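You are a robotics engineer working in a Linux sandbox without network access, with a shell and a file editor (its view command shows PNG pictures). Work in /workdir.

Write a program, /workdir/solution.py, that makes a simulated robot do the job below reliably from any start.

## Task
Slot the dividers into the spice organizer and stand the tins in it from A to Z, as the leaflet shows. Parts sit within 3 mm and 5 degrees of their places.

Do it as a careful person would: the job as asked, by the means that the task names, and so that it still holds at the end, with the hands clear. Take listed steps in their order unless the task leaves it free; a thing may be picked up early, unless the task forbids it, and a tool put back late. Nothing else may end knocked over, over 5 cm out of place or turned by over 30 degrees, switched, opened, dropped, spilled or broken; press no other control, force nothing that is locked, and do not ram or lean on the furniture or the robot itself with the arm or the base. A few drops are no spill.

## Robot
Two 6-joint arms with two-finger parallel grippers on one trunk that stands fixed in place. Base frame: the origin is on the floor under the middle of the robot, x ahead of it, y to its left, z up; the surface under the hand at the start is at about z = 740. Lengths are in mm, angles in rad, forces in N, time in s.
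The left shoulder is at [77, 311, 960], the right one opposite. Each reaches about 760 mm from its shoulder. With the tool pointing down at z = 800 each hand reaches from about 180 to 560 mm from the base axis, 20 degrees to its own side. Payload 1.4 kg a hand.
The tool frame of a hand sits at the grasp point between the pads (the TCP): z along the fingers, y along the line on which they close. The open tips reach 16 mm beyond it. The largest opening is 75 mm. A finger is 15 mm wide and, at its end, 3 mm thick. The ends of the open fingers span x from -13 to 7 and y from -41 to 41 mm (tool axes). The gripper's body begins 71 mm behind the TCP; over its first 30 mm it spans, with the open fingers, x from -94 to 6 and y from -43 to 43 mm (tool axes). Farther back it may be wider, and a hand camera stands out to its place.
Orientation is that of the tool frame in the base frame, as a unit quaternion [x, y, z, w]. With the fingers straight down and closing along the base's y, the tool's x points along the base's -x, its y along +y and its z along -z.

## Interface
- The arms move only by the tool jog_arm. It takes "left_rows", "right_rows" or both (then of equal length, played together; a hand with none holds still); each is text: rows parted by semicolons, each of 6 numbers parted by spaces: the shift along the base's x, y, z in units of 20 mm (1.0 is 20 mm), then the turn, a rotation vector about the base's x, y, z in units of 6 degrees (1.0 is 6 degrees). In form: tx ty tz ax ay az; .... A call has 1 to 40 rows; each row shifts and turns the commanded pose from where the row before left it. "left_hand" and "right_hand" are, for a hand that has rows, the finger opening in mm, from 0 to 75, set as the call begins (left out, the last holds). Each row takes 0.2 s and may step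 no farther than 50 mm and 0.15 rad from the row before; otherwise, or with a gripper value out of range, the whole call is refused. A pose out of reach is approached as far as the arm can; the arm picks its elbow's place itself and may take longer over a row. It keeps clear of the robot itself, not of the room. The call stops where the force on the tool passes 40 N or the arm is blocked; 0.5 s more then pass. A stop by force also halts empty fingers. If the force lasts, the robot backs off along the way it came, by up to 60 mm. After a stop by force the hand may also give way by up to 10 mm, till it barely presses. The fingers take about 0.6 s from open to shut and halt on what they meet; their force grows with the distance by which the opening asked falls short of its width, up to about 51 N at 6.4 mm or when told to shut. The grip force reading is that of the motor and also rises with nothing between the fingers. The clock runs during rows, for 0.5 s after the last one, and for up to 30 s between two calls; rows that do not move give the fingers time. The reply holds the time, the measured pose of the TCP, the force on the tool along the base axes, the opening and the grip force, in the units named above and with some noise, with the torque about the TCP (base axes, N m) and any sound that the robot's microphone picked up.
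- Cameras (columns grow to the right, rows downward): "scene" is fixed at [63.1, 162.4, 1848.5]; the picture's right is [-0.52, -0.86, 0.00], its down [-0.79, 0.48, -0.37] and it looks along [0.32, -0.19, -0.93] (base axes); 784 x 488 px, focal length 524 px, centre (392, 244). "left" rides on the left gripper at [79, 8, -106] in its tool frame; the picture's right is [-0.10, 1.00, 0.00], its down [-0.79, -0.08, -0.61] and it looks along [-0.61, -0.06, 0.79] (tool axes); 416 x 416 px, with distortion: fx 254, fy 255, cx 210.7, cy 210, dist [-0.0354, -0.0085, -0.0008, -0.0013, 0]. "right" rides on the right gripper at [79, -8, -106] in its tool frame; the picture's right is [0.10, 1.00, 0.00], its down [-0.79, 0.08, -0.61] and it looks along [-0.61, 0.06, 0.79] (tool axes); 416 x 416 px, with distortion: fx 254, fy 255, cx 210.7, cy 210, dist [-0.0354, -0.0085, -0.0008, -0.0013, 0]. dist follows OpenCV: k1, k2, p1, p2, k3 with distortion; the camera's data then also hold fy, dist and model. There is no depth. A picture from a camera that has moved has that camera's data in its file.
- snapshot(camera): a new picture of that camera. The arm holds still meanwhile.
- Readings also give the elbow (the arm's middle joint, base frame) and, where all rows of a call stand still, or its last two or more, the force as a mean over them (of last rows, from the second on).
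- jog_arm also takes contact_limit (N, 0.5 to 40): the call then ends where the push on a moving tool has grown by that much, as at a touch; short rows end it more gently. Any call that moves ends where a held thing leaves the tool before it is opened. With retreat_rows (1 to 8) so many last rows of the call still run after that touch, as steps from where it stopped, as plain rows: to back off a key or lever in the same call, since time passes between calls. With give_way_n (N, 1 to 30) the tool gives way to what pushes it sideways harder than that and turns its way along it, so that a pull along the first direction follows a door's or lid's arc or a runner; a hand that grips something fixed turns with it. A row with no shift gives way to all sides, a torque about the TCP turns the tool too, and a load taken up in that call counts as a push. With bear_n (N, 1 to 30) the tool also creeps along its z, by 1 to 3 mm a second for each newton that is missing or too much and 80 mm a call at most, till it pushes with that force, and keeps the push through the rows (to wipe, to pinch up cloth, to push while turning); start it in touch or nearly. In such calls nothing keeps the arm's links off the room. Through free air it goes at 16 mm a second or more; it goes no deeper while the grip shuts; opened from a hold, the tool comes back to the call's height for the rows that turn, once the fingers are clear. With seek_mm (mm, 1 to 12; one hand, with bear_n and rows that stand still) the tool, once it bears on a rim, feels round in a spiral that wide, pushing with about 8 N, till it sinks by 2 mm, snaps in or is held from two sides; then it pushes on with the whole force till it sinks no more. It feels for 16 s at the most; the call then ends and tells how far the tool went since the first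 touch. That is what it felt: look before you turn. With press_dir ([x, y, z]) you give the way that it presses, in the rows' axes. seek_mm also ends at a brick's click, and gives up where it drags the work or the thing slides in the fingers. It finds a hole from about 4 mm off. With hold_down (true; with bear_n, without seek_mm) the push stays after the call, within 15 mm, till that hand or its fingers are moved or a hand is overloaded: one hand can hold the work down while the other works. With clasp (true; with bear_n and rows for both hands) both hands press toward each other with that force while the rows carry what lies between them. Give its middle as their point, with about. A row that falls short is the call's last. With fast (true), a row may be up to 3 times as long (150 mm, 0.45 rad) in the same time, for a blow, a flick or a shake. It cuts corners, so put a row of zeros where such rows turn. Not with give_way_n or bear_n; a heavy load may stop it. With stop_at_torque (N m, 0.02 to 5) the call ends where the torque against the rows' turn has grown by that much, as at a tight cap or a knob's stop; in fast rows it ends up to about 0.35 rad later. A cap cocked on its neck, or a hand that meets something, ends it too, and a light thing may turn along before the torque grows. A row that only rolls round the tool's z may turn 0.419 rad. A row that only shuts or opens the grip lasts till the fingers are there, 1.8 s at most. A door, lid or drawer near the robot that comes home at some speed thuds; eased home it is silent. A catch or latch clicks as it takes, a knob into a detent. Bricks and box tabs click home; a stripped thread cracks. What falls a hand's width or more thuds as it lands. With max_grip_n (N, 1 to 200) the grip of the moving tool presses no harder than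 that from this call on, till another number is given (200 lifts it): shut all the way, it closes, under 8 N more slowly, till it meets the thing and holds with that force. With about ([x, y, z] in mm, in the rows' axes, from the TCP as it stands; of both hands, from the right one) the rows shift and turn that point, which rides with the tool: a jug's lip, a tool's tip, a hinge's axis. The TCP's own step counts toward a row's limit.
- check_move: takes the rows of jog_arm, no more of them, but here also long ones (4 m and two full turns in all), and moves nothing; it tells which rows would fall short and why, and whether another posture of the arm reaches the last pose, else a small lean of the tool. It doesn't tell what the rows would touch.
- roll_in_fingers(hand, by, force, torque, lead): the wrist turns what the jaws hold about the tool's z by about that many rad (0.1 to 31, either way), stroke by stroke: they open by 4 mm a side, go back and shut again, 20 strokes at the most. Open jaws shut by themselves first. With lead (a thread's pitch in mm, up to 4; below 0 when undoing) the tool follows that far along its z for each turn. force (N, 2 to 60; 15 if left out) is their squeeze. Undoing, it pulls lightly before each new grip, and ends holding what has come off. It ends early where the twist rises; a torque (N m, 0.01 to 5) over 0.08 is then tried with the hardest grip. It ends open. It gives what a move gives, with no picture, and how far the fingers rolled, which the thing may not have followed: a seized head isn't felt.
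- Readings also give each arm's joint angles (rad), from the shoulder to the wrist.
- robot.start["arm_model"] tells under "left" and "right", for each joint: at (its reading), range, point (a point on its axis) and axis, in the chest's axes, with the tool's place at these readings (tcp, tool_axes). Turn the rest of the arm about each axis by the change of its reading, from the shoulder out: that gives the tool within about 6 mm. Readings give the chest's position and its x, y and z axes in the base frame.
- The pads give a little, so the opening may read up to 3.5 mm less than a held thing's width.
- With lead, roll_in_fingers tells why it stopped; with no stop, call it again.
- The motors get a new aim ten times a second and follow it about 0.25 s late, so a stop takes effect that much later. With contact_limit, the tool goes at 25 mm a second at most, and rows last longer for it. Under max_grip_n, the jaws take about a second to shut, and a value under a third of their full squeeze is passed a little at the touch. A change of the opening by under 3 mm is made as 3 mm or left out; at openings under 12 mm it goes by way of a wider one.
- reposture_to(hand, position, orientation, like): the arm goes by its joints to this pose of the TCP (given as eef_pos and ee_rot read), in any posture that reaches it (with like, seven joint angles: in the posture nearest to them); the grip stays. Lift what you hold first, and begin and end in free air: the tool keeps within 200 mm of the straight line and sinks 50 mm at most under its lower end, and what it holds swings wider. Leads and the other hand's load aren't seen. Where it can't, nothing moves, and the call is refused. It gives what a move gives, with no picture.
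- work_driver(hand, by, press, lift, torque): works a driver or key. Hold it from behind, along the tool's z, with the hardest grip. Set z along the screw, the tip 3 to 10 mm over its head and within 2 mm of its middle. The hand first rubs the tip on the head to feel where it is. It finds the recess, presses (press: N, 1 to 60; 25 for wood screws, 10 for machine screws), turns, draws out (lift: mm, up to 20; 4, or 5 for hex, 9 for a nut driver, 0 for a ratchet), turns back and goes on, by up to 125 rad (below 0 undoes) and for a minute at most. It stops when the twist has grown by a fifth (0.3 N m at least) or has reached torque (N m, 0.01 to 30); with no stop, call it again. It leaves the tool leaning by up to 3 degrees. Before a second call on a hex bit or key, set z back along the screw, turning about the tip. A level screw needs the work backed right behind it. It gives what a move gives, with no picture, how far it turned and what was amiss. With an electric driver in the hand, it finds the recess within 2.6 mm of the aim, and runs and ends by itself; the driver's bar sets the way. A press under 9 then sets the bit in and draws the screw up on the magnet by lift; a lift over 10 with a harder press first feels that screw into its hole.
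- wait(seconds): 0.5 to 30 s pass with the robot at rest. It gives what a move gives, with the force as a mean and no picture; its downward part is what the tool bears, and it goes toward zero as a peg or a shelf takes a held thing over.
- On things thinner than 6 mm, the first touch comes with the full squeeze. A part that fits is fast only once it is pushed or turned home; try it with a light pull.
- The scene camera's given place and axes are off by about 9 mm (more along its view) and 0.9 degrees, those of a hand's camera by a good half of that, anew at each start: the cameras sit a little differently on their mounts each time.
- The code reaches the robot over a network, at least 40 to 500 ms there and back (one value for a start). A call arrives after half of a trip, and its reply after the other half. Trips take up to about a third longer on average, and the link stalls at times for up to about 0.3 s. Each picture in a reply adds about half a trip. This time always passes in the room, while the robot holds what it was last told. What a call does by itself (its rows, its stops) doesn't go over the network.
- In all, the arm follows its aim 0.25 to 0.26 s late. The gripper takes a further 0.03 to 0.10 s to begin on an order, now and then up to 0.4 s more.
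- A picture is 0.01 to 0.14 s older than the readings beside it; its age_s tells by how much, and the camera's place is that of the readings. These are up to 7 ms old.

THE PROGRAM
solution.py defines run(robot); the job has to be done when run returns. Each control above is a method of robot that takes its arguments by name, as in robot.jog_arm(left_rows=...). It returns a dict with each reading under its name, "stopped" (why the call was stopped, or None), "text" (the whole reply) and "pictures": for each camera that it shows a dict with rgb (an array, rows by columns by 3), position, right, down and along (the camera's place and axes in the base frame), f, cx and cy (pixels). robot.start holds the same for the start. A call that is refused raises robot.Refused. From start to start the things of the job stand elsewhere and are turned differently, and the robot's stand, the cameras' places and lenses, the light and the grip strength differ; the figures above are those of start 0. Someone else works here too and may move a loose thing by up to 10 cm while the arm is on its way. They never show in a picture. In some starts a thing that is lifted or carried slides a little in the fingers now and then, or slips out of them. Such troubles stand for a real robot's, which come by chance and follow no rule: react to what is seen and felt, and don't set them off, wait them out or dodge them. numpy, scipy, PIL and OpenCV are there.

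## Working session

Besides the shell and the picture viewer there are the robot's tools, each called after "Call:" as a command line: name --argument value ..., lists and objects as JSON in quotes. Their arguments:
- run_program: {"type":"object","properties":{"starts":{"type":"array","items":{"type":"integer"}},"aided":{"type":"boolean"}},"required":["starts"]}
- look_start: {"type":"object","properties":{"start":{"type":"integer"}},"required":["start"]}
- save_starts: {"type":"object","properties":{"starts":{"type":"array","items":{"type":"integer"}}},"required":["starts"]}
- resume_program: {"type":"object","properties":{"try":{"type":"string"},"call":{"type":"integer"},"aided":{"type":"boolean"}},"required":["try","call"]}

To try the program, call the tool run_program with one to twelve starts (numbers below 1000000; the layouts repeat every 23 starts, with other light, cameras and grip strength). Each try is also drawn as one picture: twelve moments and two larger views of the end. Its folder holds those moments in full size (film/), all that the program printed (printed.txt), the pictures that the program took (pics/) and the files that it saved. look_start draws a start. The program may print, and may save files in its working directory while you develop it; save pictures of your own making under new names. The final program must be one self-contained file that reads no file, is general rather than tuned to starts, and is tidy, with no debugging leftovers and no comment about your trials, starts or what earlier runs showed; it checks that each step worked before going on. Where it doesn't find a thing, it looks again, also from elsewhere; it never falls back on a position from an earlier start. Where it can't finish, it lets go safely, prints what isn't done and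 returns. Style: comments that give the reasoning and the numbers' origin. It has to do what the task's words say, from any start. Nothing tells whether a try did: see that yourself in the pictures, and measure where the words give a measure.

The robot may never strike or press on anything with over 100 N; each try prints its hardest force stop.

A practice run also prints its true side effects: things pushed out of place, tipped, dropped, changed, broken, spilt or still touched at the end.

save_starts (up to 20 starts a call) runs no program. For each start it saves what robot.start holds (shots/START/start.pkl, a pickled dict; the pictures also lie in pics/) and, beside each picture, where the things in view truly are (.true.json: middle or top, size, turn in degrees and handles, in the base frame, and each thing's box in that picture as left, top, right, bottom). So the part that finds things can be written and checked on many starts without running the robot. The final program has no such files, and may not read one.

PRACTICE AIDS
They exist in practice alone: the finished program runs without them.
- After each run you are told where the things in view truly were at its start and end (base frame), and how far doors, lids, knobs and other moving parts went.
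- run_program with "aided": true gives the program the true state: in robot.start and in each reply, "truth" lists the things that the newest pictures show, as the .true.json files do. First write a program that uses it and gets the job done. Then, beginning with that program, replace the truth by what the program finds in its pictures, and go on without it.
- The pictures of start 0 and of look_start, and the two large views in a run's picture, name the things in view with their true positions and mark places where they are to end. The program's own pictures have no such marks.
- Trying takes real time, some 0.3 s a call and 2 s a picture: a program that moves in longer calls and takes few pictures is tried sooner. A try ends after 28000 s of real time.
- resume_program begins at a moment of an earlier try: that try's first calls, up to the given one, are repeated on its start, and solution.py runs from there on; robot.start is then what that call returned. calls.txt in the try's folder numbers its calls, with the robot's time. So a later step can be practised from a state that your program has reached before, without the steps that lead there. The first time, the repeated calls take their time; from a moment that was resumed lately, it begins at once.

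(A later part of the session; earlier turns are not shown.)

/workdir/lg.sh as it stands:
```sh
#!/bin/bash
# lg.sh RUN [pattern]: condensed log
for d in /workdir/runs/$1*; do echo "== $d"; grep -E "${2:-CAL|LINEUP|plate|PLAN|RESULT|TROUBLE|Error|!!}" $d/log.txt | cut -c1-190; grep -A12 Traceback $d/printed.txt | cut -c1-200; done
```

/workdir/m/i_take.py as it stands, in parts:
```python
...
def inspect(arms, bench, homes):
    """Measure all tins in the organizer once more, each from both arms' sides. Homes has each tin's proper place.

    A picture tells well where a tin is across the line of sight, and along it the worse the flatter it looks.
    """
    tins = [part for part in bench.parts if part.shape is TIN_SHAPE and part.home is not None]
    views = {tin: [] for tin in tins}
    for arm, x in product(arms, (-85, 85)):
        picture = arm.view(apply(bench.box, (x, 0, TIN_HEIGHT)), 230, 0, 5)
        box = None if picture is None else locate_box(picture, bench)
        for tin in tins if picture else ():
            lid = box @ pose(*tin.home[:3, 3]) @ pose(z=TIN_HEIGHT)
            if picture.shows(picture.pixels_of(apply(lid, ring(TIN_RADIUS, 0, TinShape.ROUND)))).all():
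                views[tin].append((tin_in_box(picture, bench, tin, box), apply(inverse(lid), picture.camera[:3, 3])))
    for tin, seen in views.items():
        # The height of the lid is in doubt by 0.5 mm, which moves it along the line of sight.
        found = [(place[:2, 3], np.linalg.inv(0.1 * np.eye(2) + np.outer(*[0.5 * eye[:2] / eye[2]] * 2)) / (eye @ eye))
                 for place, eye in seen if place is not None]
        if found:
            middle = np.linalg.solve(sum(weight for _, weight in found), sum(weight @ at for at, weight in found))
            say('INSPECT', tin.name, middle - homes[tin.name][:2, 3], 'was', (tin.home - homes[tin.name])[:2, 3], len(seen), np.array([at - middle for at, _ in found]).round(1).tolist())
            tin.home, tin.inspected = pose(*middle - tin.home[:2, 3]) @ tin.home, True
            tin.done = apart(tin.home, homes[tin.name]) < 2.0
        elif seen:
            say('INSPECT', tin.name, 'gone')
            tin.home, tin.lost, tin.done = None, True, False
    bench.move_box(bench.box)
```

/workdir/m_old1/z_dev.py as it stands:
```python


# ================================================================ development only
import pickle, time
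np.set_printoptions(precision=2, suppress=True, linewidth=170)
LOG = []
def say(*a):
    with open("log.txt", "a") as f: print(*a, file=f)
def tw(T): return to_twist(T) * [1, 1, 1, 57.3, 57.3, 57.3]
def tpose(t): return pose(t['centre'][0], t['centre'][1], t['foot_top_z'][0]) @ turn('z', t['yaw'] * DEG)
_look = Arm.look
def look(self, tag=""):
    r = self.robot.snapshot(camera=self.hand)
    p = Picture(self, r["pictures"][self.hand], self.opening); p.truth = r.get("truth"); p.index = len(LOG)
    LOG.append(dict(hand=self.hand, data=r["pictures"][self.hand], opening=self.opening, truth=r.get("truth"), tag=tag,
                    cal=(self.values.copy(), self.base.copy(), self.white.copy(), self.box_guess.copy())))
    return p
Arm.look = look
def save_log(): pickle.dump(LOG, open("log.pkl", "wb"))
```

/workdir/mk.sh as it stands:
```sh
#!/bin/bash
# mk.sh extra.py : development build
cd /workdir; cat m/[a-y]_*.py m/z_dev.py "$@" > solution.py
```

```bash
cd /workdir; cat /tmp/t71.out | awk 'NF>5' | cut -c1-170; cat ev.py | head -30; python ev.py 044; for d in runs/044_*; do echo -n "$(basename $d): " && grep -E "^RESULT (short|long) div" $d/log.txt | awk '{printf "%s%s", ($2=="long"?"L":"s"), ($5=="True"?"+ ":"- ")}' && echo; done; ./lg.sh 044 'TROUBLE|!!'
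```

```text
3/1 10s i4 room 0.16 sho:r5>l25
3/2 11s i4 room 0.20 sho:r5>l25 sho:r5>l30
7/1 10s i4 room 0.25 lon:r10w30/380 gin:l5>r10
7/2 10s i4 room 0.22 gin:l10>r10
10/1 10s i4 room 0.23 sho:r5w50/347 sho:r0w50/327
10/2 10s i4 room 0.23 sho:r5w50/347 sho:r5w50/347
13/2 13s i4 room 0.20 sho:r5>l10
14/1 26s i4 room 0.20 sho:r10>l20 fen:r69b0.32.r25
14/2 24s i4 room 0.18 sho:r10>l15 fen:r69b0.36.r25
15/1 11s i4 room 0.26 mac:l10>r20
15/2 15s i4 room 0.24 mac:l15>r20
17/1 12s i4 room 0.26 gin:l30>r20
17/2 12s i4 room 0.21 gin:l30>r20
18/1 19s i4 room 0.23 sum:l65>r20
18/2 20s i4 room 0.24 sum:l65>r20
19/1 13s i4 room 0.23 mac:l45>r15
19/2 20s i4 room 0.23 mac:l45>r15
20/2 30s i4 room 0.22 lon:r10w30/380
22/1 10s i4 room 0.21 tur:l50>r10
22/2 10s i4 room 0.18 tur:l55>r10
"""ev.py RUN: last true place of each part against its home, from the truth beside the pictures"""
from dv import *
def boxpose(truths):
    b=[t for T in truths for t in T if 'organizer' in t['name']][-1];return b
for d in sorted(glob.glob(f'/workdir/runs/{sys.argv[1]}*')):
    L=pickle.load(open(d+'/log.pkl','rb'));last={};sh=[]
    for k,e in enumerate(L):
        T=e['truth'] or []
        for t in T: last[t['name']]=t
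        s=[t for t in T if 'short' in t['name'] and abs(t['centre'][2]-769)<1.5]
        if len(s)==5: sh=s
    if not last: continue
    b=last['spice organizer'];B=pose(*b['centre'][:2],740)@turn('z',b['yaw']*DEG)
    if sh:
        c=np.array([t['centre'][:2] for t in sh]);loc=apply(inverse(B),np.c_[c,[740]*5])[:,:2];a=np.polyfit(loc[:,0],loc[:,1],1)[0]
        B=B@pose(*loc.mean(0)*5/6)@turn('z',np.clip(a*.6,-.5*DEG,.5*DEG))
    cells=[(CELL*c,CELL*r) for r in (.5,-.5) for c in np.arange(-2.5,3)];out=[]
    for n,c,q in zip(SPICES,cells,L[-1]['parts'][6:]):
        t=last.get(n+' tin');e=apply(inverse(B),t['centre'])[:2]-c if t else np.full(2,np.nan)
        m=None if q[2] is None else q[2][:2,3]-c
        out.append(f"{n[:2]} {e[0]:.1f},{e[1]:.1f}"+('' if m is None else f"({m[0]:.1f},{m[1]:.1f})")+('!!' if not np.hypot(*e)<2.9 else ''))
    print(d[-11:],' '.join(out))
044_start11 an -1.0,-0.5(-0.8,-0.3) ba 1.0,1.5(1.1,0.7) ch 0.0,0.5(0.5,0.0) di 1.0,0.5(1.2,0.4) fe 1.0,0.5(0.2,0.1) gi -0.0,0.5(-0.4,-0.2) ma -1.0,0.5(-0.9,0.5) nu 0.0,-1.5(0.2,-1.1) or -1.0,-1.5(-0.5,-0.8) pe -529.0,326.5(0.0,-0.0)!! su nan,nan(1.1,0.2)!! tu nan,nan(1.2,-0.0)!!
044_start13 an -0.9,-0.4(-0.5,0.3) ba -0.9,1.3(-0.8,1.4) ch -0.9,0.0(-1.2,0.7) di -1.9,-0.3(-1.4,-0.1) fe 0.2,-0.6(0.3,-1.1) gi 0.2,0.1(-0.6,0.4) ma -1.2,0.6(-0.8,0.3) nu -0.2,0.3(-0.9,0.3) or -0.2,-1.0(-0.6,-0.4) pe nan,nan(-0.2,0.3)!! su nan,nan(0.4,-0.8)!! tu nan,nan(-0.3,-0.2)!!
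/044_start4 an 0.5,-2.6(-0.4,-0.9) ba 0.0,-1.2(0.8,0.5) ch -0.2,-0.7(-1.3,0.3) di -1.5,-0.4(0.8,1.0) fe 0.3,0.4(0.0,-0.6) gi -1.0,0.7(-0.5,0.0) ma -1.4,-0.8(-1.1,0.0) nu 0.7,-1.9(-1.0,-0.3) or 0.1,0.5(-0.9,1.2) pe nan,nan(-0.7,0.2)!! su nan,nan(-0.4,0.5)!! tu nan,nan(-0.9,0.6)!!
/044_start6 an -0.1,0.8(-0.5,0.2) ba -0.1,-1.0(-0.2,-0.5) ch -1.1,0.1(-0.3,0.7) di -0.1,0.2(0.0,-0.3) fe -1.1,-0.6(-1.1,-0.7) gi 0.9,-0.5(0.8,-0.2) ma 0.1,0.8(1.1,0.4) nu -0.9,-0.0(-0.2,-0.4) or 0.0,-1.9(0.9,-1.2) pe 0.0,-1.8(0.0,-1.2) su nan,nan(1.3,0.6)!! tu nan,nan(0.5,-1.1)!!
/044_start8 an 0.5,1.5(-0.5,0.5) ba 1.5,0.5(1.1,0.4) ch 1.5,-0.5(0.7,-0.7) di 0.5,0.5(0.2,0.4) fe -0.5,0.5(-0.4,0.4) gi 0.5,-0.5(0.6,-0.4) ma 0.5,1.5(-0.1,0.2) nu 0.5,0.5(0.4,0.3) or 0.5,-0.5(0.0,-1.0) pe nan,nan(0.0,-0.3)!! su nan,nan(-0.6,-0.2)!! tu nan,nan(-0.7,-0.1)!!
/044_start9 an 0.5,1.7(0.4,0.5) ba -0.5,0.5(-0.3,-0.7) ch 0.6,-0.7(0.4,-1.6) di -1.4,0.0(-0.8,-0.0) fe -0.3,-0.1(-0.4,0.0) gi -0.3,-1.4(-0.8,-1.6) ma -0.7,0.7(-0.9,0.1) nu 1.3,0.5(1.0,0.0) or -1.6,0.2(-1.3,0.3) pe nan,nan(-1.3,-0.3)!! su nan,nan(-1.0,-1.2)!! tu nan,nan(-0.9,-0.2)!!
044_start11: s+ s+ s+ s+ s+ L+ 
044_start13: s+ s- s- s+ s+ s+ s+ L+ 
044_start4: s+ s+ s+ s+ s+ L+ 
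044_start6: s+ s+ s+ s+ s+ L+ 
044_start8: s+ s+ s+ s+ s+ L+ 
044_start9: s- s- s+ s+ s+ s+ s+ L- L+ 
== /workdir/runs/044_start11
== /workdir/runs/044_start13
== /workdir/runs/044_start4
TROUBLE the basil tin is not where it was
TROUBLE the turmeric tin is not where it was
== /workdir/runs/044_start6
TROUBLE the sumac tin is not where it was
!! stop 435 out of reach
== /workdir/runs/044_start8
== /workdir/runs/044_start9
!! at call 560 z [485.95 171.6  884.91] the turmeric tin slipped out of the fingers | stopped in row 7 (left hand): the held thing left the tool; the commanded pose is now the measured one |
TROUBLE the turmeric tin slipped out of the fingers
```

```bash
cd /workdir && grep -E "INSPECT|^CAL|LINEUP" runs/044_start4/log.txt | sed 's/  */ /g' | cut -c1-170; grep -E "^RESULT .* tin" runs/044_start4/log.txt | sed 's/  */ /g' | tr '\n' ';'
```

```text
CAL left [0.46 0.56 0.48 0.56 0.43 0.42 0.45 0.47] [ 0.09 -0.8 0.6 4.01 0.77 -0.16] 0.5
CAL right [0.54 0.42 0.43 0.51 0.54 0.42 0.37 0.49 0.55] [ 0. -1.19 0.4 -1.32 -0.33 2.92] 1.4
LINEUP [21.03 -4.93 0. ] -0.3681031140960077
INSPECT anise tin [ 0.69 -1.67] was [-0.4 -0.92] 3 [[1.3, 0.5], [1.9, 0.5], [-0.3, 0.1]]
INSPECT basil tin [ 0.32 -0.19] was [0.81 0.48] 3 [[0.7, 0.4], [-0.1, 0.1], [-0.2, -0.1]]
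INSPECT chili tin [-0.41 0.16] was [-1.25 0.35] 3 [[0.6, 0.3], [1.6, 0.6], [-1.6, 0.4]]
INSPECT dill tin [-0.9 -0.24] was [0.81 0.97] 3 [[1.5, 0.5], [-0.4, 0.3], [-0.4, -0.0]]
INSPECT fennel tin [ 0.67 -0.01] was [ 0.01 -0.6 ] 3 [[0.6, 0.9], [-0.7, 0.5], [-0.0, -0.8]]
INSPECT ginger tin [-0.9 0.42] was [-0.55 0. ] 3 [[0.5, 0.5], [-1.6, 0.4], [-1.0, -0.2]]
INSPECT mace tin [-0.87 0.72] was [-1.09 0.04] 2 [[0.9, 0.0], [-0.3, 0.5]]
INSPECT nutmeg tin [ 0.32 -1.04] was [-1.01 -0.3 ] 2 [[1.4, 0.7], [-0.8, 0.7]]
INSPECT oregano tin [0.24 1.27] was [-0.88 1.17] 3 [[0.3, 0.2], [-0.8, 0.3], [0.1, 0.1]]
INSPECT pepper tin [0.54 0.23] was [-0.71 0.25] 3 [[0.1, -0.4], [1.4, 1.1], [-0.6, 0.3]]
INSPECT sumac tin [-1.06 0.69] was [-0.4 0.46] 2 [[0.8, 0.8], [-0.8, 0.2]]
INSPECT turmeric tin [-0.03 0.35] was [-0.89 0.56] 3 [[0.5, 0.5], [-1.1, 0.3], [-1.1, 0.4]]
RESULT anise tin 0 [-0.76 1.5 ];RESULT anise tin 1 [-1.46 -0.72];RESULT anise tin 2 [-1.97 -0.18];RESULT anise tin 3 [-1.47 -1.81];RESULT anise tin 0 [-1.64 -2.07];RESULT anise tin 1 [-1.29 0.98];RESULT anise tin 2 [-0.4 -0.92];RESULT basil tin 0 [0.81 0.48];RESULT chili tin 0 [-0.6 2.42];RESULT chili tin 1 [-1.25 0.35];RESULT dill tin 0 [0.81 0.97];RESULT fennel tin 0 [ 0.01 -0.6 ];RESULT ginger tin 0 [-0.55 0. ];RESULT mace tin 0 [-1.09 0.04];RESULT nutmeg tin 0 [-1.71 1.51];RESULT nutmeg tin 1 [-1.01 -0.3 ];RESULT oregano tin 0 [-0.88 1.17];RESULT pepper tin 0 [-1.75 2.47];RESULT pepper tin 1 [-0.71 0.25];RESULT sumac tin 0 [-0.4 0.46];RESULT turmeric tin 0 [-1.67 1.1 ];RESULT turmeric tin 1 [-0.89 0.56];
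```

```bash
cd /workdir && cat m/e_tins.py | sed -n 1,189p
```

```text
def edge_maps(picture, directions=8):
    """For each direction across an edge, a map of how clearly there is such an edge, from 0 to 1."""
    smooth = cv2.GaussianBlur(picture.rgb, (0, 0), 0.8)
    scale = 8 * (cv2.blur(smooth.mean(2), (7, 7)) + 15)[..., None]
    across, down = (cv2.Sobel(smooth, -1, *order) / scale for order in ((1, 0), (0, 1)))
    slopes = np.array([np.linalg.norm(np.cos(a) * across + np.sin(a) * down, axis=2)
                       for a in np.arange(directions) * np.pi / directions], np.float32)
    clear = np.clip((slopes - np.roll(slopes, directions // 2, 0) - 0.008) / 0.05, 0, 1)
    return np.array([cv2.GaussianBlur(layer, (0, 0), 0.8) for layer in clear])


def edge_support(picture, maps, points, tangents):
    """How well each row of points, on outlines that run along the tangents, lies on the picture's edges."""
    pixels = picture.pixels_of(points)
    along = picture.pixels_of(points + tangents) - pixels
    layer = np.rint(np.arctan2(along[..., 0], -along[..., 1]) * len(maps) / np.pi).astype(int) % len(maps)
    shown = picture.shows(pixels)
    column, row = np.moveaxis(np.rint(pixels).astype(int), -1, 0) * shown
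    return (maps[layer, row, column] * shown).sum(1) / (shown.sum(1) + 5)


def scan_level(picture, z, step):
    """The points at this height that a grid of pixels shows, and which of them are worth a search."""
    height, width = picture.covered.shape
    grid = np.stack(np.meshgrid(np.arange(0.0, width, step), np.arange(0.0, height, step)), -1)
    points = picture.on_level(grid, z)
    return points, picture.shows(grid) & on_table(points) & (np.linalg.norm(points - picture.camera[:3, 3], axis=-1) < 600)


def peaks_of(scores, most):
    peaks = np.argwhere((scores == maximum_filter(scores, 7)) & (scores > 0.15))
    return [tuple(at) for at in peaks[np.argsort(-scores[tuple(peaks.T)])[:most]]]


def standing_candidates(picture):
    """The places on the table at which the outline of a standing tin lies best on the picture's edges."""
    points, wanted = scan_level(picture, TABLE_Z + TRAY_FLOOR / 2 + TIN_HEIGHT, 2)
    lids, scores = points[wanted][:, None], np.zeros(wanted.shape, np.float32)
    toward = np.arctan2(*np.moveaxis(picture.camera[:2, 3] - lids[..., :2], -1, 0)[::-1])
    # The lid's rim, both sides, and the near half of the foot, with angles counted from the way to the eye.
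    angles = toward + np.r_[np.arange(0, 360, 24), [-87] * 3, [87] * 3, -60, -20, 20, 60] * DEG
    depths = np.r_[np.zeros(15), 15, 35, 55, 15, 35, 55, np.full(4, TIN_HEIGHT)]
    upright = (depths > 0) & (depths < TIN_HEIGHT)
    scores[wanted] = edge_support(picture, edge_maps(picture), lids + ring(TinShape.RADIUS, -depths, angles),
                                  ring(1.0 - upright, upright, angles + np.pi / 2))
    return [pose(*points[at] - [0, 0, TIN_HEIGHT]) for at in peaks_of(scores, 22)]


# The pose of a tin that lies with its lid towards +x, from the point under its middle.
TIN_MIDDLE = np.array([0, 0, TIN_HEIGHT / 2])
LYING = pose(z=TIN_RADIUS) @ turn("y", np.pi / 2) @ pose(*-TIN_MIDDLE)
OTHER_END_UP = pose(z=TIN_HEIGHT) @ turn("x", np.pi)


def lying_candidates(picture, level):
    """The same for a tin that lies on this level. Either end may be its lid."""
    points, wanted = scan_level(picture, level + TIN_RADIUS, 3)
    headings, maps = np.arange(0, 180, 7.5) * DEG, edge_maps(picture)
    middles, scores = points[wanted][:, None], np.zeros((len(headings), *wanted.shape), np.float32)
    # Both sides, and the near half of each end's rim.
    angles = np.r_[[-88] * 4, [88] * 4, -50, -17, 17, 50, -50, -17, 17, 50][:, None] * DEG
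    lengths = np.r_[-27, -9, 9, 27, -27, -9, 9, 27, [-34.5] * 4, [34.5] * 4][:, None]
    for score, axis in zip(scores, ring(1, 0, headings)):
        across = np.cross(axis, picture.camera[:3, 3] - middles)
        across /= np.linalg.norm(across, axis=-1, keepdims=True)
        outward = np.cos(angles) * np.cross(across, axis) + np.sin(angles) * across
        score[wanted] = edge_support(picture, maps, middles + lengths * axis + TinShape.RADIUS * outward,
                                     np.where(np.abs(lengths) < 30, axis, np.cross(outward, axis)))
    return [pose(*points[at][:2], level) @ turn("z", headings[scores[(slice(None), *at)].argmax()]) @ LYING
            for at in peaks_of(scores.max(0), 12)]


# The tins from A to Z, as the leaflet lists them. For each: its two colour ratios, then the logarithms
# of how much lighter the print is than the lid, and the lid's lightest part than the tin's side.
SPICES = {"anise": (-0.35, -0.44, 0.6, 1.0), "basil": (-0.42, 0.48, 0.76, 1.2), "chili": (0.88, 0.06, 0.73, 1.1),
          "dill": (-0.7, -0.02, 0.63, 0.9), "fennel": (0.01, -0.01, -0.75, 0.4), "ginger": (0.15, 1.05, -0.85, 0.4),
          "mace": (0.4, -0.18, -0.9, 0.4), "nutmeg": (0.32, 0.23, 1.0, 1.3), "oregano": (-0.02, -0.05, 0.47, 0.85),
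          "pepper": (-0.01, -0.03, 1.3, 1.55), "sumac": (0.33, -0.6, 0.68, 1.1), "turmeric": (0.55, 0.65, -0.55, 0.45)}
LID = np.array([(x, y, TIN_HEIGHT) for x, y in product(np.arange(-16, 17, 1.6), repeat=2) if np.hypot(x, y) < 16])


def hue_misfit(ratios):
    """For each spice, how ill these colour ratios fit it. Glare and blur weaken a colour but keep its hue."""
    known = np.array(list(SPICES.values()))[:, :2]
    strong = np.linalg.norm(known, axis=1)
    fade = np.clip(known @ ratios / strong ** 2, 0.65, 1.2)
    return (np.linalg.norm(ratios - fade[:, None] * known, axis=1) / (0.06 + 0.1 * strong)) ** 2


def read_tin(picture, place):
    """For each spice, how well a tin that stands at this place matches it, from 0 to 1."""
    known = np.array(list(SPICES.values()))
    lid = colours_at(picture, apply(place, LID))
    count = len(lid)
    if count < 0.6 * len(LID):
        return np.zeros(len(SPICES))
    # Most of a lid is plain. Sorted by brightness, the plain part lies at one end and the print at the other.
    lid = lid[np.argsort(lid.mean(1))]
    lightest = lid[-count // 16:].mean() + 6
    if lid[count // 20].mean() + lid[-count // 20].mean() < 2 * lid[count // 2].mean():
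        lid = lid[::-1]
    plain = lid[count // 10:count * 4 // 10].mean(0)
    contrast = np.log((lid[-count // 16:].mean() + 6) / (plain.mean() + 6))
    misfit = hue_misfit(colour_ratios(plain)) + (np.log(np.maximum(contrast / known[:, 2], 0.1)) / 0.4) ** 2
    # Above its label the side is plain too; light from the room makes it a little warmer than the lid.
    eye = apply(inverse(place), picture.camera[:3, 3]) - [0, 0, TIN_HEIGHT]
    band = ring(TIN_RADIUS, np.array([48, 57, 60, 63, 66])[:, None], np.arctan2(eye[1], eye[0]) + np.linspace(-1, 1, 11))
    side = colours_at(picture, apply(place, band))
    if len(side) > 15 and np.hypot(*eye[:2]) > TIN_RADIUS + 0.25 * eye[2]:
        side = np.median(side, 0)
        misfit += hue_misfit(colour_ratios(side) - [0.03, 0.06])
        misfit += ((np.log(lightest / (side.mean() + 6)) - known[:, 3]) / 0.22) ** 2
    else:
        misfit *= 1.5
    return (1 + misfit / 10) ** -3


@dataclass
class Sighting:
    pose: np.ndarray
    weight: float                # grows with how large the tin is in the pictures
    votes: np.ndarray            # for each spice


def clearness(fit):
    """From 0 to 1, how surely a fit has found a tin."""
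    return np.clip((fit.share - 0.18) / 0.25, 0, 1) * min(1, fit.support / 25)


def lying_spread(place, doubt):
    """The spread of a lying tin's pose: it may be shifted, and turned about the upright through its middle."""
    return adjoint(inverse(place) @ pose(*apply(place, TIN_MIDDLE))) @ spread_of((doubt, doubt, 2.5), (0.2, 0.2, 1.3 * doubt))


def sight_lying(picture, guess, search=False):
    """A lying tin near the guess. It is told by the colour of its side near both ends, where the label is not."""
    place, fit = locate(picture, guess, DISTANT_TIN, lying_spread(guess, 4), search)
    toward = np.arctan2(*apply(inverse(place), picture.camera[:3, 3])[1::-1])
    side = colours_at(picture, apply(place, ring(TIN_RADIUS, np.c_[[4, 8, 12, 58, 62, 66]], toward + np.linspace(-1, 1, 11))))
    misfit = np.percentile([hue_misfit(ratios - [0.02, 0.03]) for ratios in colour_ratios(side)], 70, 0) if len(side) else np.inf
    return Sighting(place, 1.0, clearness(fit) * (1 + misfit / 10) ** -3 * np.ones(len(SPICES)))


def seam_at(picture, place):
    """How clearly a thin line runs round the tin where its lid would end: 0.1 or more if it does, else below 0.05."""
    toward = np.arctan2(*apply(inverse(place), picture.camera[:3, 3])[1::-1])
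    heights = NearTinShape.RINGS[0][0] + np.arange(-4.5, 4.6, 0.5)[:, None]
    colours = picture.sample(picture.pixels_of(apply(place, ring(TIN_RADIUS, heights, toward + np.linspace(-0.9, 0.9, 19)))))
    below, above = colours[4:-4] - colours[:-8], colours[4:-4] - colours[8:]
    thin = np.linalg.norm((below * above > 0) * np.minimum(np.abs(below), np.abs(above)), axis=2)
    return np.percentile((thin / (colours[4:-4].mean(2) + 15)).max(0), 30)


def sight_tins(picture, leaflet):
    """All that looks like a standing tin in one picture, except the tins that are printed on the leaflet."""
    found, to_sheet = [], inverse(leaflet @ LeafletShape.LEAN)
    sheet = (0, -LeafletShape.HALF, 0), (1, LeafletShape.HALF, LeafletShape.HEIGHT)
    for guess in standing_candidates(picture):
        if hidden_by([sheet], apply(to_sheet, picture.camera[:3, 3]), apply(to_sheet @ guess, [(0, 0, 10)]))[0]:
            continue
        seen = inverse(picture.camera) @ guess
        if np.linalg.norm(seen[:3, 3]) < 280:
            # From near by its size tells how far away it is, should the arm be higher or lower than it thinks.
            ray = apply(guess, (0, 0, TIN_HEIGHT)) - picture.camera[:3, 3]
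            spread = np.c_[spread_of((2.5, 2.5, 1), 0.2), np.r_[3 * ray / min(ray[2], -20), 0, 0, 0]]
            fit = fit_edges(picture, seen, TIN_SHAPE, spread, search=True, reaches=(3, 2, 2))
        else:
            fit = fit_edges(picture, seen, DISTANT_TIN, spread_of((3, 3, 1.5), 0.2), reaches=(4, 2, 2))
        place = pose(*(picture.camera @ fit.pose)[:3, 3])
        found.append(Sighting(place, (400 / np.linalg.norm(fit.pose[:3, 3])) ** 3, clearness(fit) * read_tin(picture, place)))
    return found


def merged(pictures, sightings):
    """Join the sightings (a list for each picture) of one place; a picture that shows it without a tin counts against."""
    left = sorted(((s, k) for k, found in enumerate(sightings) for s in found), key=lambda e: -e[0].votes.max())
    joined = []
    while left and left[0][0].votes.max() > 0.03:
        first = left[0][0].pose[:3, 3]
        group = {k: s for s, k in left[::-1] if np.linalg.norm(s.pose[:3, 3] - first) < 18}.values()
        left = [(s, k) for s, k in left if np.linalg.norm(s.pose[:3, 3] - first) > 1.6 * TIN_RADIUS]
        middle = np.average([s.pose[:3, 3] for s in group], 0, [s.weight * s.votes.max() + 1e-9 for s in group])
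        lid = (middle + ring(TIN_RADIUS, TIN_HEIGHT, TinShape.ROUND))
        chances = sum((400 / np.linalg.norm(middle - p.camera[:3, 3])) ** 3 for p in pictures if p.shows(p.pixels_of(lid)).all())
        weight = sum(s.weight for s in group)
        joined.append(Sighting(pose(*middle), weight, sum(s.weight * s.votes for s in group) / (max(chances, weight) + 0.3)))
    return joined
```

```bash
cd /workdir && sed -i 's/tin.done = apart(tin.home, homes\[tin.name\]) < 2.0/tin.done = apart(tin.home, homes[tin.name]) < 1.8/' m/i_take.py && ./mk.sh && cat > st.sh <<'E'
#!/bin/bash
# st.sh RUN: threading outcomes, troubles, inspection
cd /workdir
for d in runs/$1*; do echo -n "$(basename $d): "; grep -E "^RESULT (short|long) div" $d/log.txt | awk '{printf "%s%s", ($2=="long"?"L":"s"), ($5=="True"?"+ ":"- ")}'; echo -n " centre: $(grep -cE '^RESULT .* tin' $d/log.txt) insp: $(grep -c 'CHECKPOINT.*inspect' $d/log.txt) relays: $(grep -c '^PLAN.*array' $d/log.txt)"; echo; grep -E 'TROUBLE|!!' $d/log.txt | cut -c1-130 | uniq -c | head -${2:-12}; grep -A12 Traceback $d/printed.txt | cut -c1-200; done
E
chmod +x st.sh; ./st.sh 044 0
```

```text
044_start11: s+ s+ s+ s+ s+ L+  centre: 22 insp: 1 relays: 0
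044_start13: s+ s- s- s+ s+ s+ s+ L+  centre: 18 insp: 1 relays: 1
044_start4: s+ s+ s+ s+ s+ L+  centre: 22 insp: 1 relays: 0
044_start6: s+ s+ s+ s+ s+ L+  centre: 12 insp: 1 relays: 0
044_start8: s+ s+ s+ s+ s+ L+  centre: 20 insp: 1 relays: 0
044_start9: s- s- s+ s+ s+ s+ s+ L- L+  centre: 22 insp: 2 relays: 0
```

Call:
run_program --starts '[46,47,48,53,56,58,61]' --aided true

```text
start 46: the program ran to its end; ended at 1275 s after 520 calls; force stops 0; side effects: none; picture: runs/045_start46/film.png
truly, at the start (base frame, mm): spice organizer middle [408.0, -143.0, 764.0], turned 99.0 degrees; short divider middle [307.0, -440.0, 764.0], turned -90.0 degrees; short divider middle [343.0, -440.0, 764.0], turned -90.0 degrees; short divider middle [379.0, -440.0, 764.0], turned -90.0 degrees; short divider middle [415.0, -440.0, 764.0], turned -90.0 degrees; short divider middle [451.0, -440.0, 764.0], turned -90.0 degrees; long divider middle [449.0, -548.0, 764.0], turned 0.0 degrees; anise tin middle [682.0, 105.0, 775.0], turned 100.0 degrees; basil tin middle [567.0, 232.0, 779.0], turned -173.0 degrees; chili tin middle [563.0, -414.0, 779.0], turned 144.0 degrees; dill tin middle [417.0, 188.0, 779.0], turned 39.0 degrees; fennel tin middle [564.0, -478.0, 779.0], turned -171.0 degrees; ginger tin middle [312.0, 164.0, 779.0], turned -142.0 degrees; mace tin middle [572.0, -181.0, 775.0], turned -56.0 degrees; nutmeg tin middle [584.0, -336.0, 775.0], turned 97.0 degrees; oregano tin middle [566.0, 397.0, 775.0], turned 159.0 degrees
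truly, at the end (base frame, mm): spice organizer middle [408.0, -143.0, 764.0], turned 99.0 degrees; short divider middle [392.0, -34.0, 769.0], turned 8.0 degrees; short divider middle [400.0, -88.0, 769.0], turned 9.0 degrees; short divider middle [408.0, -142.0, 769.0], turned 8.0 degrees; short divider middle [417.0, -197.0, 769.0], turned 9.0 degrees; short divider middle [425.0, -251.0, 769.0], turned 9.0 degrees; long divider middle [408.0, -142.0, 769.0], turned 98.0 degrees; anise tin middle [403.0, -283.0, 784.0], turned 80.0 degrees; basil tin middle [393.0, -227.0, 784.0], turned 166.0 degrees; chili tin middle [385.0, -173.0, 784.0], turned 115.0 degrees; dill tin middle [376.0, -118.0, 784.0], turned 17.0 degrees; fennel tin middle [370.0, -65.0, 784.0], turned 176.0 degrees; ginger tin middle [360.0, -10.0, 784.0], turned -156.0 degrees; mace tin middle [456.0, -275.0, 784.0], turned -100.0 degrees; nutmeg tin middle [447.0, -220.0, 784.0], turned 69.0 degrees; oregano tin middle [439.0, -166.0, 784.0], turned 86.0 degrees
All dividers and tins are in their places.

start 47: the program ran to its end; ended at 2295 s after 878 calls; force stops 3, the hardest at 43 N; side effects: none; picture: runs/045_start47/film.png
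truly, at the start (base frame, mm): spice organizer middle [471.0, -120.0, 764.0], turned -91.0 degrees; short divider middle [324.0, -418.0, 764.0], turned -93.0 degrees; short divider middle [360.0, -420.0, 764.0], turned -93.0 degrees; short divider middle [396.0, -421.0, 764.0], turned -93.0 degrees; short divider middle [432.0, -423.0, 764.0], turned -93.0 degrees; short divider middle [468.0, -425.0, 764.0], turned -93.0 degrees; long divider middle [461.0, -533.0, 764.0], turned -3.0 degrees; anise tin middle [585.0, -107.0, 775.0], turned -18.0 degrees; basil tin middle [348.0, 11.0, 775.0], turned -172.0 degrees; chili tin middle [527.0, -444.0, 779.0], turned 38.0 degrees; dill tin middle [423.0, 218.0, 779.0], turned -139.0 degrees; fennel tin middle [617.0, -184.0, 775.0], turned -153.0 degrees; ginger tin middle [320.0, -203.0, 775.0], turned 3.0 degrees; mace tin middle [750.0, 296.0, 775.0], turned 179.0 degrees; nutmeg tin middle [421.0, -627.0, 775.0], turned 80.0 degrees; oregano tin middle [561.0, 345.0, 775.0], turned 46.0 degrees
truly, at the end (base frame, mm): spice organizer middle [470.0, -120.0, 764.0], turned -91.0 degrees; short divider middle [473.0, -10.0, 769.0], turned -1.0 degrees; short divider middle [472.0, -66.0, 769.0], turned -1.0 degrees; short divider middle [470.0, -120.0, 769.0], turned -1.0 degrees; short divider middle [469.0, -175.0, 769.0], turned -1.0 degrees; short divider middle [468.0, -230.0, 769.0], turned -1.0 degrees; long divider middle [471.0, -120.0, 769.0], turned 89.0 degrees; anise tin middle [502.0, 17.0, 784.0], turned 10.0 degrees; basil tin middle [450.0, -31.0, 784.0], turned -145.0 degrees; chili tin middle [498.0, -93.0, 784.0], turned 98.0 degrees; dill tin middle [497.0, -149.0, 784.0], turned -163.0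 degrees; fennel tin middle [495.0, -204.0, 784.0], turned -125.0 degrees; ginger tin middle [494.0, -259.0, 784.0], turned -65.0 degrees; mace tin middle [445.0, 19.0, 784.0], turned 148.0 degrees; nutmeg tin middle [500.0, -39.0, 784.0], turned 91.0 degrees; oregano tin middle [445.0, -93.0, 784.0], turned -7.0 degrees
the basil tin slipped out of the fingers
the basil tin is nowhere to be seen
the mace tin is not where it was
the nutmeg tin caught on the edge of its cell
the nutmeg tin does not stand in its cell
the fingers missed the nutmeg tin
neither arm can bring the nutmeg tin to its place
the basil tin caught on the edge of its cell
neither arm can bring the nutmeg tin to its place
neither arm can bring the nutmeg tin to its place
neither arm can bring the nutmeg tin to its place
Not done: nutmeg tin

start 48: the program ran to its end; ended at 1241 s after 597 calls; force stops 0; side effects: none; picture: runs/045_start48/film.png
truly, at the start (base frame, mm): spice organizer middle [469.0, -76.0, 764.0], turned -103.0 degrees; short divider middle [376.0, -389.0, 764.0], turned -90.0 degrees; short divider middle [412.0, -389.0, 764.0], turned -90.0 degrees; short divider middle [448.0, -389.0, 764.0], turned -90.0 degrees; short divider middle [484.0, -388.0, 764.0], turned -90.0 degrees; short divider middle [520.0, -388.0, 764.0], turned -90.0 degrees; long divider middle [519.0, -496.0, 764.0], turned 0.0 degrees; anise tin middle [431.0, 370.0, 775.0], turned -12.0 degrees; basil tin middle [419.0, 157.0, 779.0], turned -71.0 degrees; chili tin middle [491.0, -591.0, 775.0], turned 47.0 degrees; dill tin middle [472.0, 240.0, 779.0], turned -38.0 degrees; fennel tin middle [669.0, -230.0, 775.0], turned -123.0 degrees; ginger tin middle [598.0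, 412.0, 775.0], turned 162.0 degrees; mace tin middle [411.0, 445.0, 775.0], turned 162.0 degrees; nutmeg tin middle [613.0, -452.0, 779.0], turned -41.0 degrees; oregano tin middle [630.0, -65.0, 775.0], turned 89.0 degrees
truly, at the end (base frame, mm): spice organizer middle [468.0, -76.0, 764.0], turned -103.0 degrees; short divider middle [494.0, 31.0, 769.0], turned -13.0 degrees; short divider middle [481.0, -22.0, 769.0], turned -13.0 degrees; short divider middle [468.0, -76.0, 769.0], turned -13.0 degrees; short divider middle [456.0, -129.0, 769.0], turned -13.0 degrees; short divider middle [443.0, -183.0, 769.0], turned -13.0 degrees; long divider middle [468.0, -76.0, 769.0], turned 77.0 degrees; anise tin middle [526.0, 51.0, 784.0], turned -93.0 degrees; basil tin middle [515.0, -3.0, 784.0], turned -93.0 degrees; chili tin middle [503.0, -56.0, 784.0], turned 116.0 degrees; dill tin middle [488.0, -109.0, 784.0], turned -66.0 degrees; fennel tin middle [476.0, -163.0, 784.0], turned -99.0 degrees; ginger tin middle [464.0, -216.0, 784.0], turned 133.0 degrees; mace tin middle [473.0, 64.0, 784.0], turned 81.0 degrees; nutmeg tin middle [460.0, 10.0, 784.0], turned 6.0 degrees; oregano tin middle [448.0, -42.0, 784.0], turned 76.0 degrees
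All dividers and tins are in their places.

start 53: the program ran to its end; ended at 1385 s after 643 calls; force stops 0; side effects: none; picture: runs/045_start53/film.png
truly, at the start (base frame, mm): spice organizer middle [459.0, -194.0, 764.0], turned -91.0 degrees; short divider middle [267.0, -504.0, 764.0], turned -88.0 degrees; short divider middle [303.0, -503.0, 764.0], turned -88.0 degrees; short divider middle [339.0, -502.0, 764.0], turned -88.0 degrees; short divider middle [375.0, -501.0, 764.0], turned -88.0 degrees; short divider middle [411.0, -499.0, 764.0], turned -88.0 degrees; long divider middle [412.0, -607.0, 764.0], turned 2.0 degrees; anise tin middle [346.0, -64.0, 775.0], turned -178.0 degrees; basil tin middle [271.0, -56.0, 775.0], turned 83.0 degrees; chili tin middle [275.0, -358.0, 775.0], turned -121.0 degrees; dill tin middle [428.0, 184.0, 779.0], turned 0.0 degrees; fennel tin middle [475.0, -440.0, 779.0], turned -56.0 degrees; ginger tin middle [449.0, 332.0, 775.0], turned 24.0 degrees; mace tin middle [305.0, -165.0, 775.0], turned 137.0 degrees; nutmeg tin middle [249.0, -293.0, 775.0], turned 87.0 degrees; oregano tin middle [235.0, -132.0, 775.0], turned 25.0 degrees
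truly, at the end (base frame, mm): spice organizer middle [459.0, -194.0, 764.0], turned -91.0 degrees; short divider middle [462.0, -84.0, 769.0], turned -2.0 degrees; short divider middle [460.0, -139.0, 769.0], turned -1.0 degrees; short divider middle [459.0, -194.0, 769.0], turned -1.0 degrees; short divider middle [458.0, -249.0, 769.0], turned -1.0 degrees; short divider middle [457.0, -304.0, 769.0], turned -1.0 degrees; long divider middle [459.0, -195.0, 769.0], turned 89.0 degrees; anise tin middle [489.0, -57.0, 784.0], turned -157.0 degrees; basil tin middle [487.0, -113.0, 784.0], turned 74.0 degrees; chili tin middle [487.0, -167.0, 784.0], turned -18.0 degrees; dill tin middle [485.0, -223.0, 784.0], turned -39.0 degrees; fennel tin middle [484.0, -278.0, 784.0], turned -99.0 degrees; ginger tin middle [484.0, -334.0, 784.0], turned -136.0 degrees; mace tin middle [435.0, -55.0, 784.0], turned 65.0 degrees; nutmeg tin middle [433.0, -111.0, 784.0], turned 90.0 degrees; oregano tin middle [432.0, -167.0, 784.0], turned -59.0 degrees
the left hand's pictures of the organizer do not agree
the dill tin is not where it was
the mace tin slipped out of the fingers
Not done: ginger tin

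start 56: the program ran to its end; ended at 1257 s after 574 calls; force stops 0; side effects: none; picture: runs/045_start56/film.png
truly, at the start (base frame, mm): spice organizer middle [366.0, -116.0, 764.0], turned -141.0 degrees; short divider middle [204.0, -375.0, 764.0], turned -89.0 degrees; short divider middle [240.0, -375.0, 764.0], turned -89.0 degrees; short divider middle [276.0, -374.0, 764.0], turned -89.0 degrees; short divider middle [312.0, -373.0, 764.0], turned -89.0 degrees; short divider middle [348.0, -373.0, 764.0], turned -89.0 degrees; long divider middle [348.0, -481.0, 764.0], turned 1.0 degrees; anise tin middle [488.0, 84.0, 775.0], turned -107.0 degrees; basil tin middle [333.0, 374.0, 775.0], turned -56.0 degrees; chili tin middle [561.0, -601.0, 775.0], turned -144.0 degrees; dill tin middle [378.0, 272.0, 779.0], turned -81.0 degrees; fennel tin middle [486.0, -435.0, 779.0], turned -25.0 degrees; mace tin middle [399.0, 84.0, 775.0], turned -60.0 degrees; nutmeg tin middle [420.0, -358.0, 779.0], turned -60.0 degrees; oregano tin middle [279.0, 447.0, 775.0], turned -115.0 degrees; pepper tin middle [290.0, 237.0, 779.0], turned 16.0 degrees
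truly, at the end (base frame, mm): spice organizer middle [366.0, -116.0, 764.0], turned -141.0 degrees; short divider middle [452.0, -47.0, 769.0], turned -51.0 degrees; short divider middle [409.0, -82.0, 769.0], turned -51.0 degrees; short divider middle [366.0, -116.0, 769.0], turned -51.0 degrees; short divider middle [323.0, -151.0, 769.0], turned -51.0 degrees; short divider middle [281.0, -185.0, 769.0], turned -51.0 degrees; long divider middle [366.0, -116.0, 769.0], turned 39.0 degrees; anise tin middle [491.0, -50.0, 784.0], turned -151.0 degrees; basil tin middle [448.0, -86.0, 784.0], turned -99.0 degrees; chili tin middle [405.0, -120.0, 784.0], turned -121.0 degrees; dill tin middle [362.0, -155.0, 784.0], turned -86.0 degrees; fennel tin middle [320.0, -188.0, 784.0], turned 7.0 degrees; ginger tin middle [276.0, -224.0, 784.0], turned 72.0 degrees; mace tin middle [455.0, -9.0, 784.0], turned -36.0 degrees; nutmeg tin middle [412.0, -42.0, 784.0], turned -21.0 degrees; oregano tin middle [368.0, -77.0, 784.0], turned 164.0 degrees
the right arm was stopped on its way: out of reach
there is no free way for the right arm
All dividers and tins are in their places.

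start 58: the program ran to its end; ended at 1235 s after 627 calls; force stops 2, the hardest at 49 N; side effects: none; picture: runs/045_start58/film.png
truly, at the start (base frame, mm): spice organizer middle [388.0, -160.0, 764.0], turned 139.0 degrees; short divider middle [249.0, -430.0, 764.0], turned -90.0 degrees; short divider middle [285.0, -430.0, 764.0], turned -90.0 degrees; short divider middle [321.0, -430.0, 764.0], turned -90.0 degrees; short divider middle [357.0, -430.0, 764.0], turned -90.0 degrees; short divider middle [393.0, -430.0, 764.0], turned -90.0 degrees; long divider middle [391.0, -538.0, 764.0], turned 0.0 degrees; anise tin middle [491.0, 200.0, 779.0], turned -160.0 degrees; basil tin middle [391.0, 353.0, 775.0], turned -92.0 degrees; chili tin middle [464.0, -397.0, 779.0], turned -82.0 degrees; dill tin middle [385.0, 139.0, 779.0], turned 98.0 degrees; fennel tin middle [651.0, -372.0, 775.0], turned 145.0 degrees; ginger tin middle [290.0, 44.0, 775.0], turned 103.0 degrees; mace tin middle [670.0, 312.0, 775.0], turned 51.0 degrees; nutmeg tin middle [536.0, -472.0, 779.0], turned 29.0 degrees; oregano tin middle [555.0, 353.0, 775.0], turned -137.0 degrees
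truly, at the end (base frame, mm): spice organizer middle [388.0, -160.0, 764.0], turned 139.0 degrees; short divider middle [304.0, -88.0, 769.0], turned 49.0 degrees; short divider middle [346.0, -124.0, 769.0], turned 49.0 degrees; short divider middle [388.0, -160.0, 769.0], turned 49.0 degrees; short divider middle [429.0, -196.0, 769.0], turned 49.0 degrees; short divider middle [471.0, -232.0, 769.0], turned 49.0 degrees; long divider middle [388.0, -160.0, 769.0], turned -41.0 degrees; anise tin middle [474.0, -272.0, 784.0], turned 122.0 degrees; basil tin middle [433.0, -234.0, 784.0], turned 137.0 degrees; chili tin middle [390.0, -199.0, 784.0], turned -78.0 degrees; dill tin middle [349.0, -163.0, 784.0], turned 60.0 degrees; fennel tin middle [307.0, -125.0, 784.0], turned 174.0 degrees; ginger tin middle [266.0, -90.0, 784.0], turned 122.0 degrees; mace tin middle [510.0, -230.0, 784.0], turned -47.0 degrees; nutmeg tin middle [469.0, -193.0, 784.0], turned 57.0 degrees; oregano tin middle [427.0, -158.0, 784.0], turned 129.0 degrees
the basil tin is not where it was
the organizer is not where it was
All dividers and tins are in their places.

start 61: the program ran to its end; ended at 2216 s after 963 calls; force stops 0; side effects: spices pepper is still touched; picture: runs/045_start61/film.png
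truly, at the start (base frame, mm): spice organizer middle [472.0, -65.0, 764.0], turned 113.0 degrees; short divider middle [257.0, -373.0, 764.0], turned -93.0 degrees; short divider middle [293.0, -375.0, 764.0], turned -93.0 degrees; short divider middle [329.0, -377.0, 764.0], turned -93.0 degrees; short divider middle [365.0, -378.0, 764.0], turned -93.0 degrees; short divider middle [401.0, -380.0, 764.0], turned -93.0 degrees; long divider middle [394.0, -488.0, 764.0], turned -3.0 degrees; anise tin middle [338.0, 259.0, 779.0], turned 85.0 degrees; basil tin middle [289.0, -135.0, 775.0], turned -9.0 degrees; chili tin middle [446.0, -619.0, 775.0], turned 83.0 degrees; dill tin middle [454.0, 260.0, 779.0], turned 177.0 degrees; fennel tin middle [488.0, -337.0, 779.0], turned -15.0 degrees; ginger tin middle [346.0, 334.0, 779.0], turned -104.0 degrees; mace tin middle [423.0, 328.0, 779.0], turned 4.0 degrees; nutmeg tin middle [251.0, -209.0, 775.0], turned -177.0 degrees; oregano tin middle [259.0, 64.0, 775.0], turned -81.0 degrees
truly, at the end (base frame, mm): spice organizer middle [472.0, -65.0, 764.0], turned 112.0 degrees; short divider middle [430.0, 37.0, 769.0], turned 23.0 degrees; short divider middle [451.0, -14.0, 769.0], turned 23.0 degrees; short divider middle [472.0, -64.0, 769.0], turned 22.0 degrees; short divider middle [493.0, -115.0, 769.0], turned 22.0 degrees; short divider middle [514.0, -166.0, 769.0], turned 23.0 degrees; long divider middle [472.0, -64.0, 769.0], turned -67.0 degrees; anise tin middle [498.0, -201.0, 784.0], turned -5.0 degrees; basil tin middle [477.0, -150.0, 784.0], turned 22.0 degrees; chili tin middle [456.0, -101.0, 784.0], turned -171.0 degrees; dill tin middle [435.0, -50.0, 784.0], turned 116.0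 degrees; fennel tin middle [414.0, 2.0, 784.0], turned 53.0 degrees; ginger tin middle [395.0, 53.0, 784.0], turned -149.0 degrees; mace tin middle [550.0, -182.0, 784.0], turned -91.0 degrees; nutmeg tin middle [529.0, -130.0, 784.0], turned 138.0 degrees; oregano tin middle [508.0, -80.0, 784.0], turned -80.0 degrees
something stands in the way of the dill tin
the pepper tin slipped out of the fingers
something stands in the way of the pepper tin
there is no free way for the left arm
there is no free way for the left arm
there is no free way for the right arm
something stands in the way of the pepper tin
there is no free way for the left arm
there is no free way for the right arm
something stands in the way of the pepper tin
there is no free way for the left arm
there is no free way for the right arm
something stands in the way of the pepper tin
there is no free way for the left arm
there is no free way for the right arm
Not done: pepper tin, sumac tin
```

```bash
cd /workdir; ./st.sh 045_start47 0;  awk '/PLAN basil/{f=1} f' runs/045_start47/log.txt | grep -vE "^  fit|^   fit|filled" | sed 's/  */ /g' | cut -c1-150 | head -60
```

```text
045_start47: s+ s+ s+ s+ s+ L+  centre: 24 insp: 4 relays: 0
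PLAN basil tin right lean 25 x 0.0 cost 2.1 True [350.88 11.23]
 SEEN basil tin [350.71 11.17 742.82] vote 0.84 other 0.01 0
 sight 103 0.55 65 [ 0.09 -0.08 0.08]
 sight 104 0.45 54 [0.05 0.94 0.12]
 at grasp [ 0.24 -0.01 -0.58 0.11 -0.26 0.24]
!! at call 268 z [486.3 -40.55 903.19] the basil tin slipped out of the fingers | stopped in row 8 (right hand): the held thing left the tool; the com
TROUBLE the basil tin slipped out of the fingers
 SEEN fennel tin [ 615.89 -187.86 741.63] vote 0.6 other 0.05 9
 SEEN mace tin [747.18 281.03 742.37] vote 0.1 other 0.01 15
 SEEN turmeric tin [310.21 120.67 743.02] vote 0.53 other 0.08 9
 SEEN mace tin [743.3 294.39 742.63] vote 0.16 other 0.01 14
 SEEN turmeric tin [310.37 131.63 742.42] vote 0.45 other 0.03 11
 SEEN turmeric tin [309.26 120.65 742.01] vote 0.36 other 0.04 11
 LYING [443.81 -64.37 808.72] 0.27 0.01 [0.06 0.07]
 SEEN oregano tin [553.98 348.35 741.66] vote 0.25 other 0.01 9
 SEEN mace tin [733.51 301.63 742.13] vote 0.15 other 0.0 11
TROUBLE the basil tin is nowhere to be seen
TROUBLE GIVEN UP basil tin
CHECKPOINT 327 chili tin pic 133 t 830
PLAN chili tin right lean 20 x 0.0 cost 2.0 True [ 525.6 -446.25]
 SEEN chili tin [ 527.38 -444.35 742.67] vote 0.69 other 0.0 3
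 sight 133 0.47 56 [ 0.59 -0.03 0.33]
 sight 134 0.43 51 [-0.01 0.23 0.3 ]
 at grasp [-0.75 -0.54 -0.51 -0.16 0.19 -0.23]
 held 135 0.54 48 [-0.97 0.2 0.14 0.17 -1.23 0. ]
 entry [-0.74 -0.4 0.34]
 down [-0.23 0.02 -0.81]
 inbox 136 0.6 51
RESULT chili tin 0 [-0.04 -1.41]
CHECKPOINT 345 dill tin pic 137 t 871
PLAN dill tin right lean 45 x 0.0 cost 3.4 True [424.07 217.58]
 SEEN pepper tin [595.25 212.26 741.56] vote 0.43 other 0.11 8
 SEEN dill tin [426.32 218.47 746.64] vote 0.25 other 0.01 2
 sight 138 0.41 49 [ 0.59 1.37 -0.15]
 sight 139 0.47 56 [ 0.5 -0.14 0.4 ]
 at grasp [ 0.42 -1.15 -1.54 -0.27 -0.03 0.03]
 held 140 0.49 46 [-4.22 0.06 -0.58 0.11 -3.39 -0. ]
 entry [0.36 0.91 1.2 ]
 down [ 0.59 0.4 -0.43]
PLAN dill tin right lean 20 x 0.0 cost 4.3 True [ 496.47 -150.1 ]
 inbox 141 0.61 52
RESULT dill tin 0 [ 2.19 -0.13]
 inbox 142 0.6 49
 shift 0.4 [-0.09 0.35 -0.33]
 inbox 143 0.57 50
RESULT dill tin 1 [0.56 0.2 ]
CHECKPOINT 374 fennel tin pic 144 t 933
PLAN fennel tin right lean 35 x 0.0 cost 2.4 True [ 613.5 -187.86]
 SEEN fennel tin [ 617.55 -187.06 738.28] vote 0.61 other 0.06 4
 sight 145 0.54 64 [ 0.32 -0.08 -0.27]
 sight 146 0.46 54 [-0.83 -0.27 -0.22]
 at grasp [ 0.47 1.13 -0.09 -0.27 -0.02 0.12]
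 held 147 0.48 44 [-2.18 -0.14 -0.16 -0.13 -1.87 0. ]
 entry [-0.96 -0.51 -0.43]
 down [ 0.27 -0.95 -0.09]
PLAN fennel tin right lean 10 x 0.0 cost 3.8 True [ 495.5 -204.63]
 inbox 148 0.51 47
RESULT fennel tin 0 [ 1.88 -0.41]
 inbox 149 0.49 42
 shift -0.8 [-0.46 -0.04 -1.29]
```

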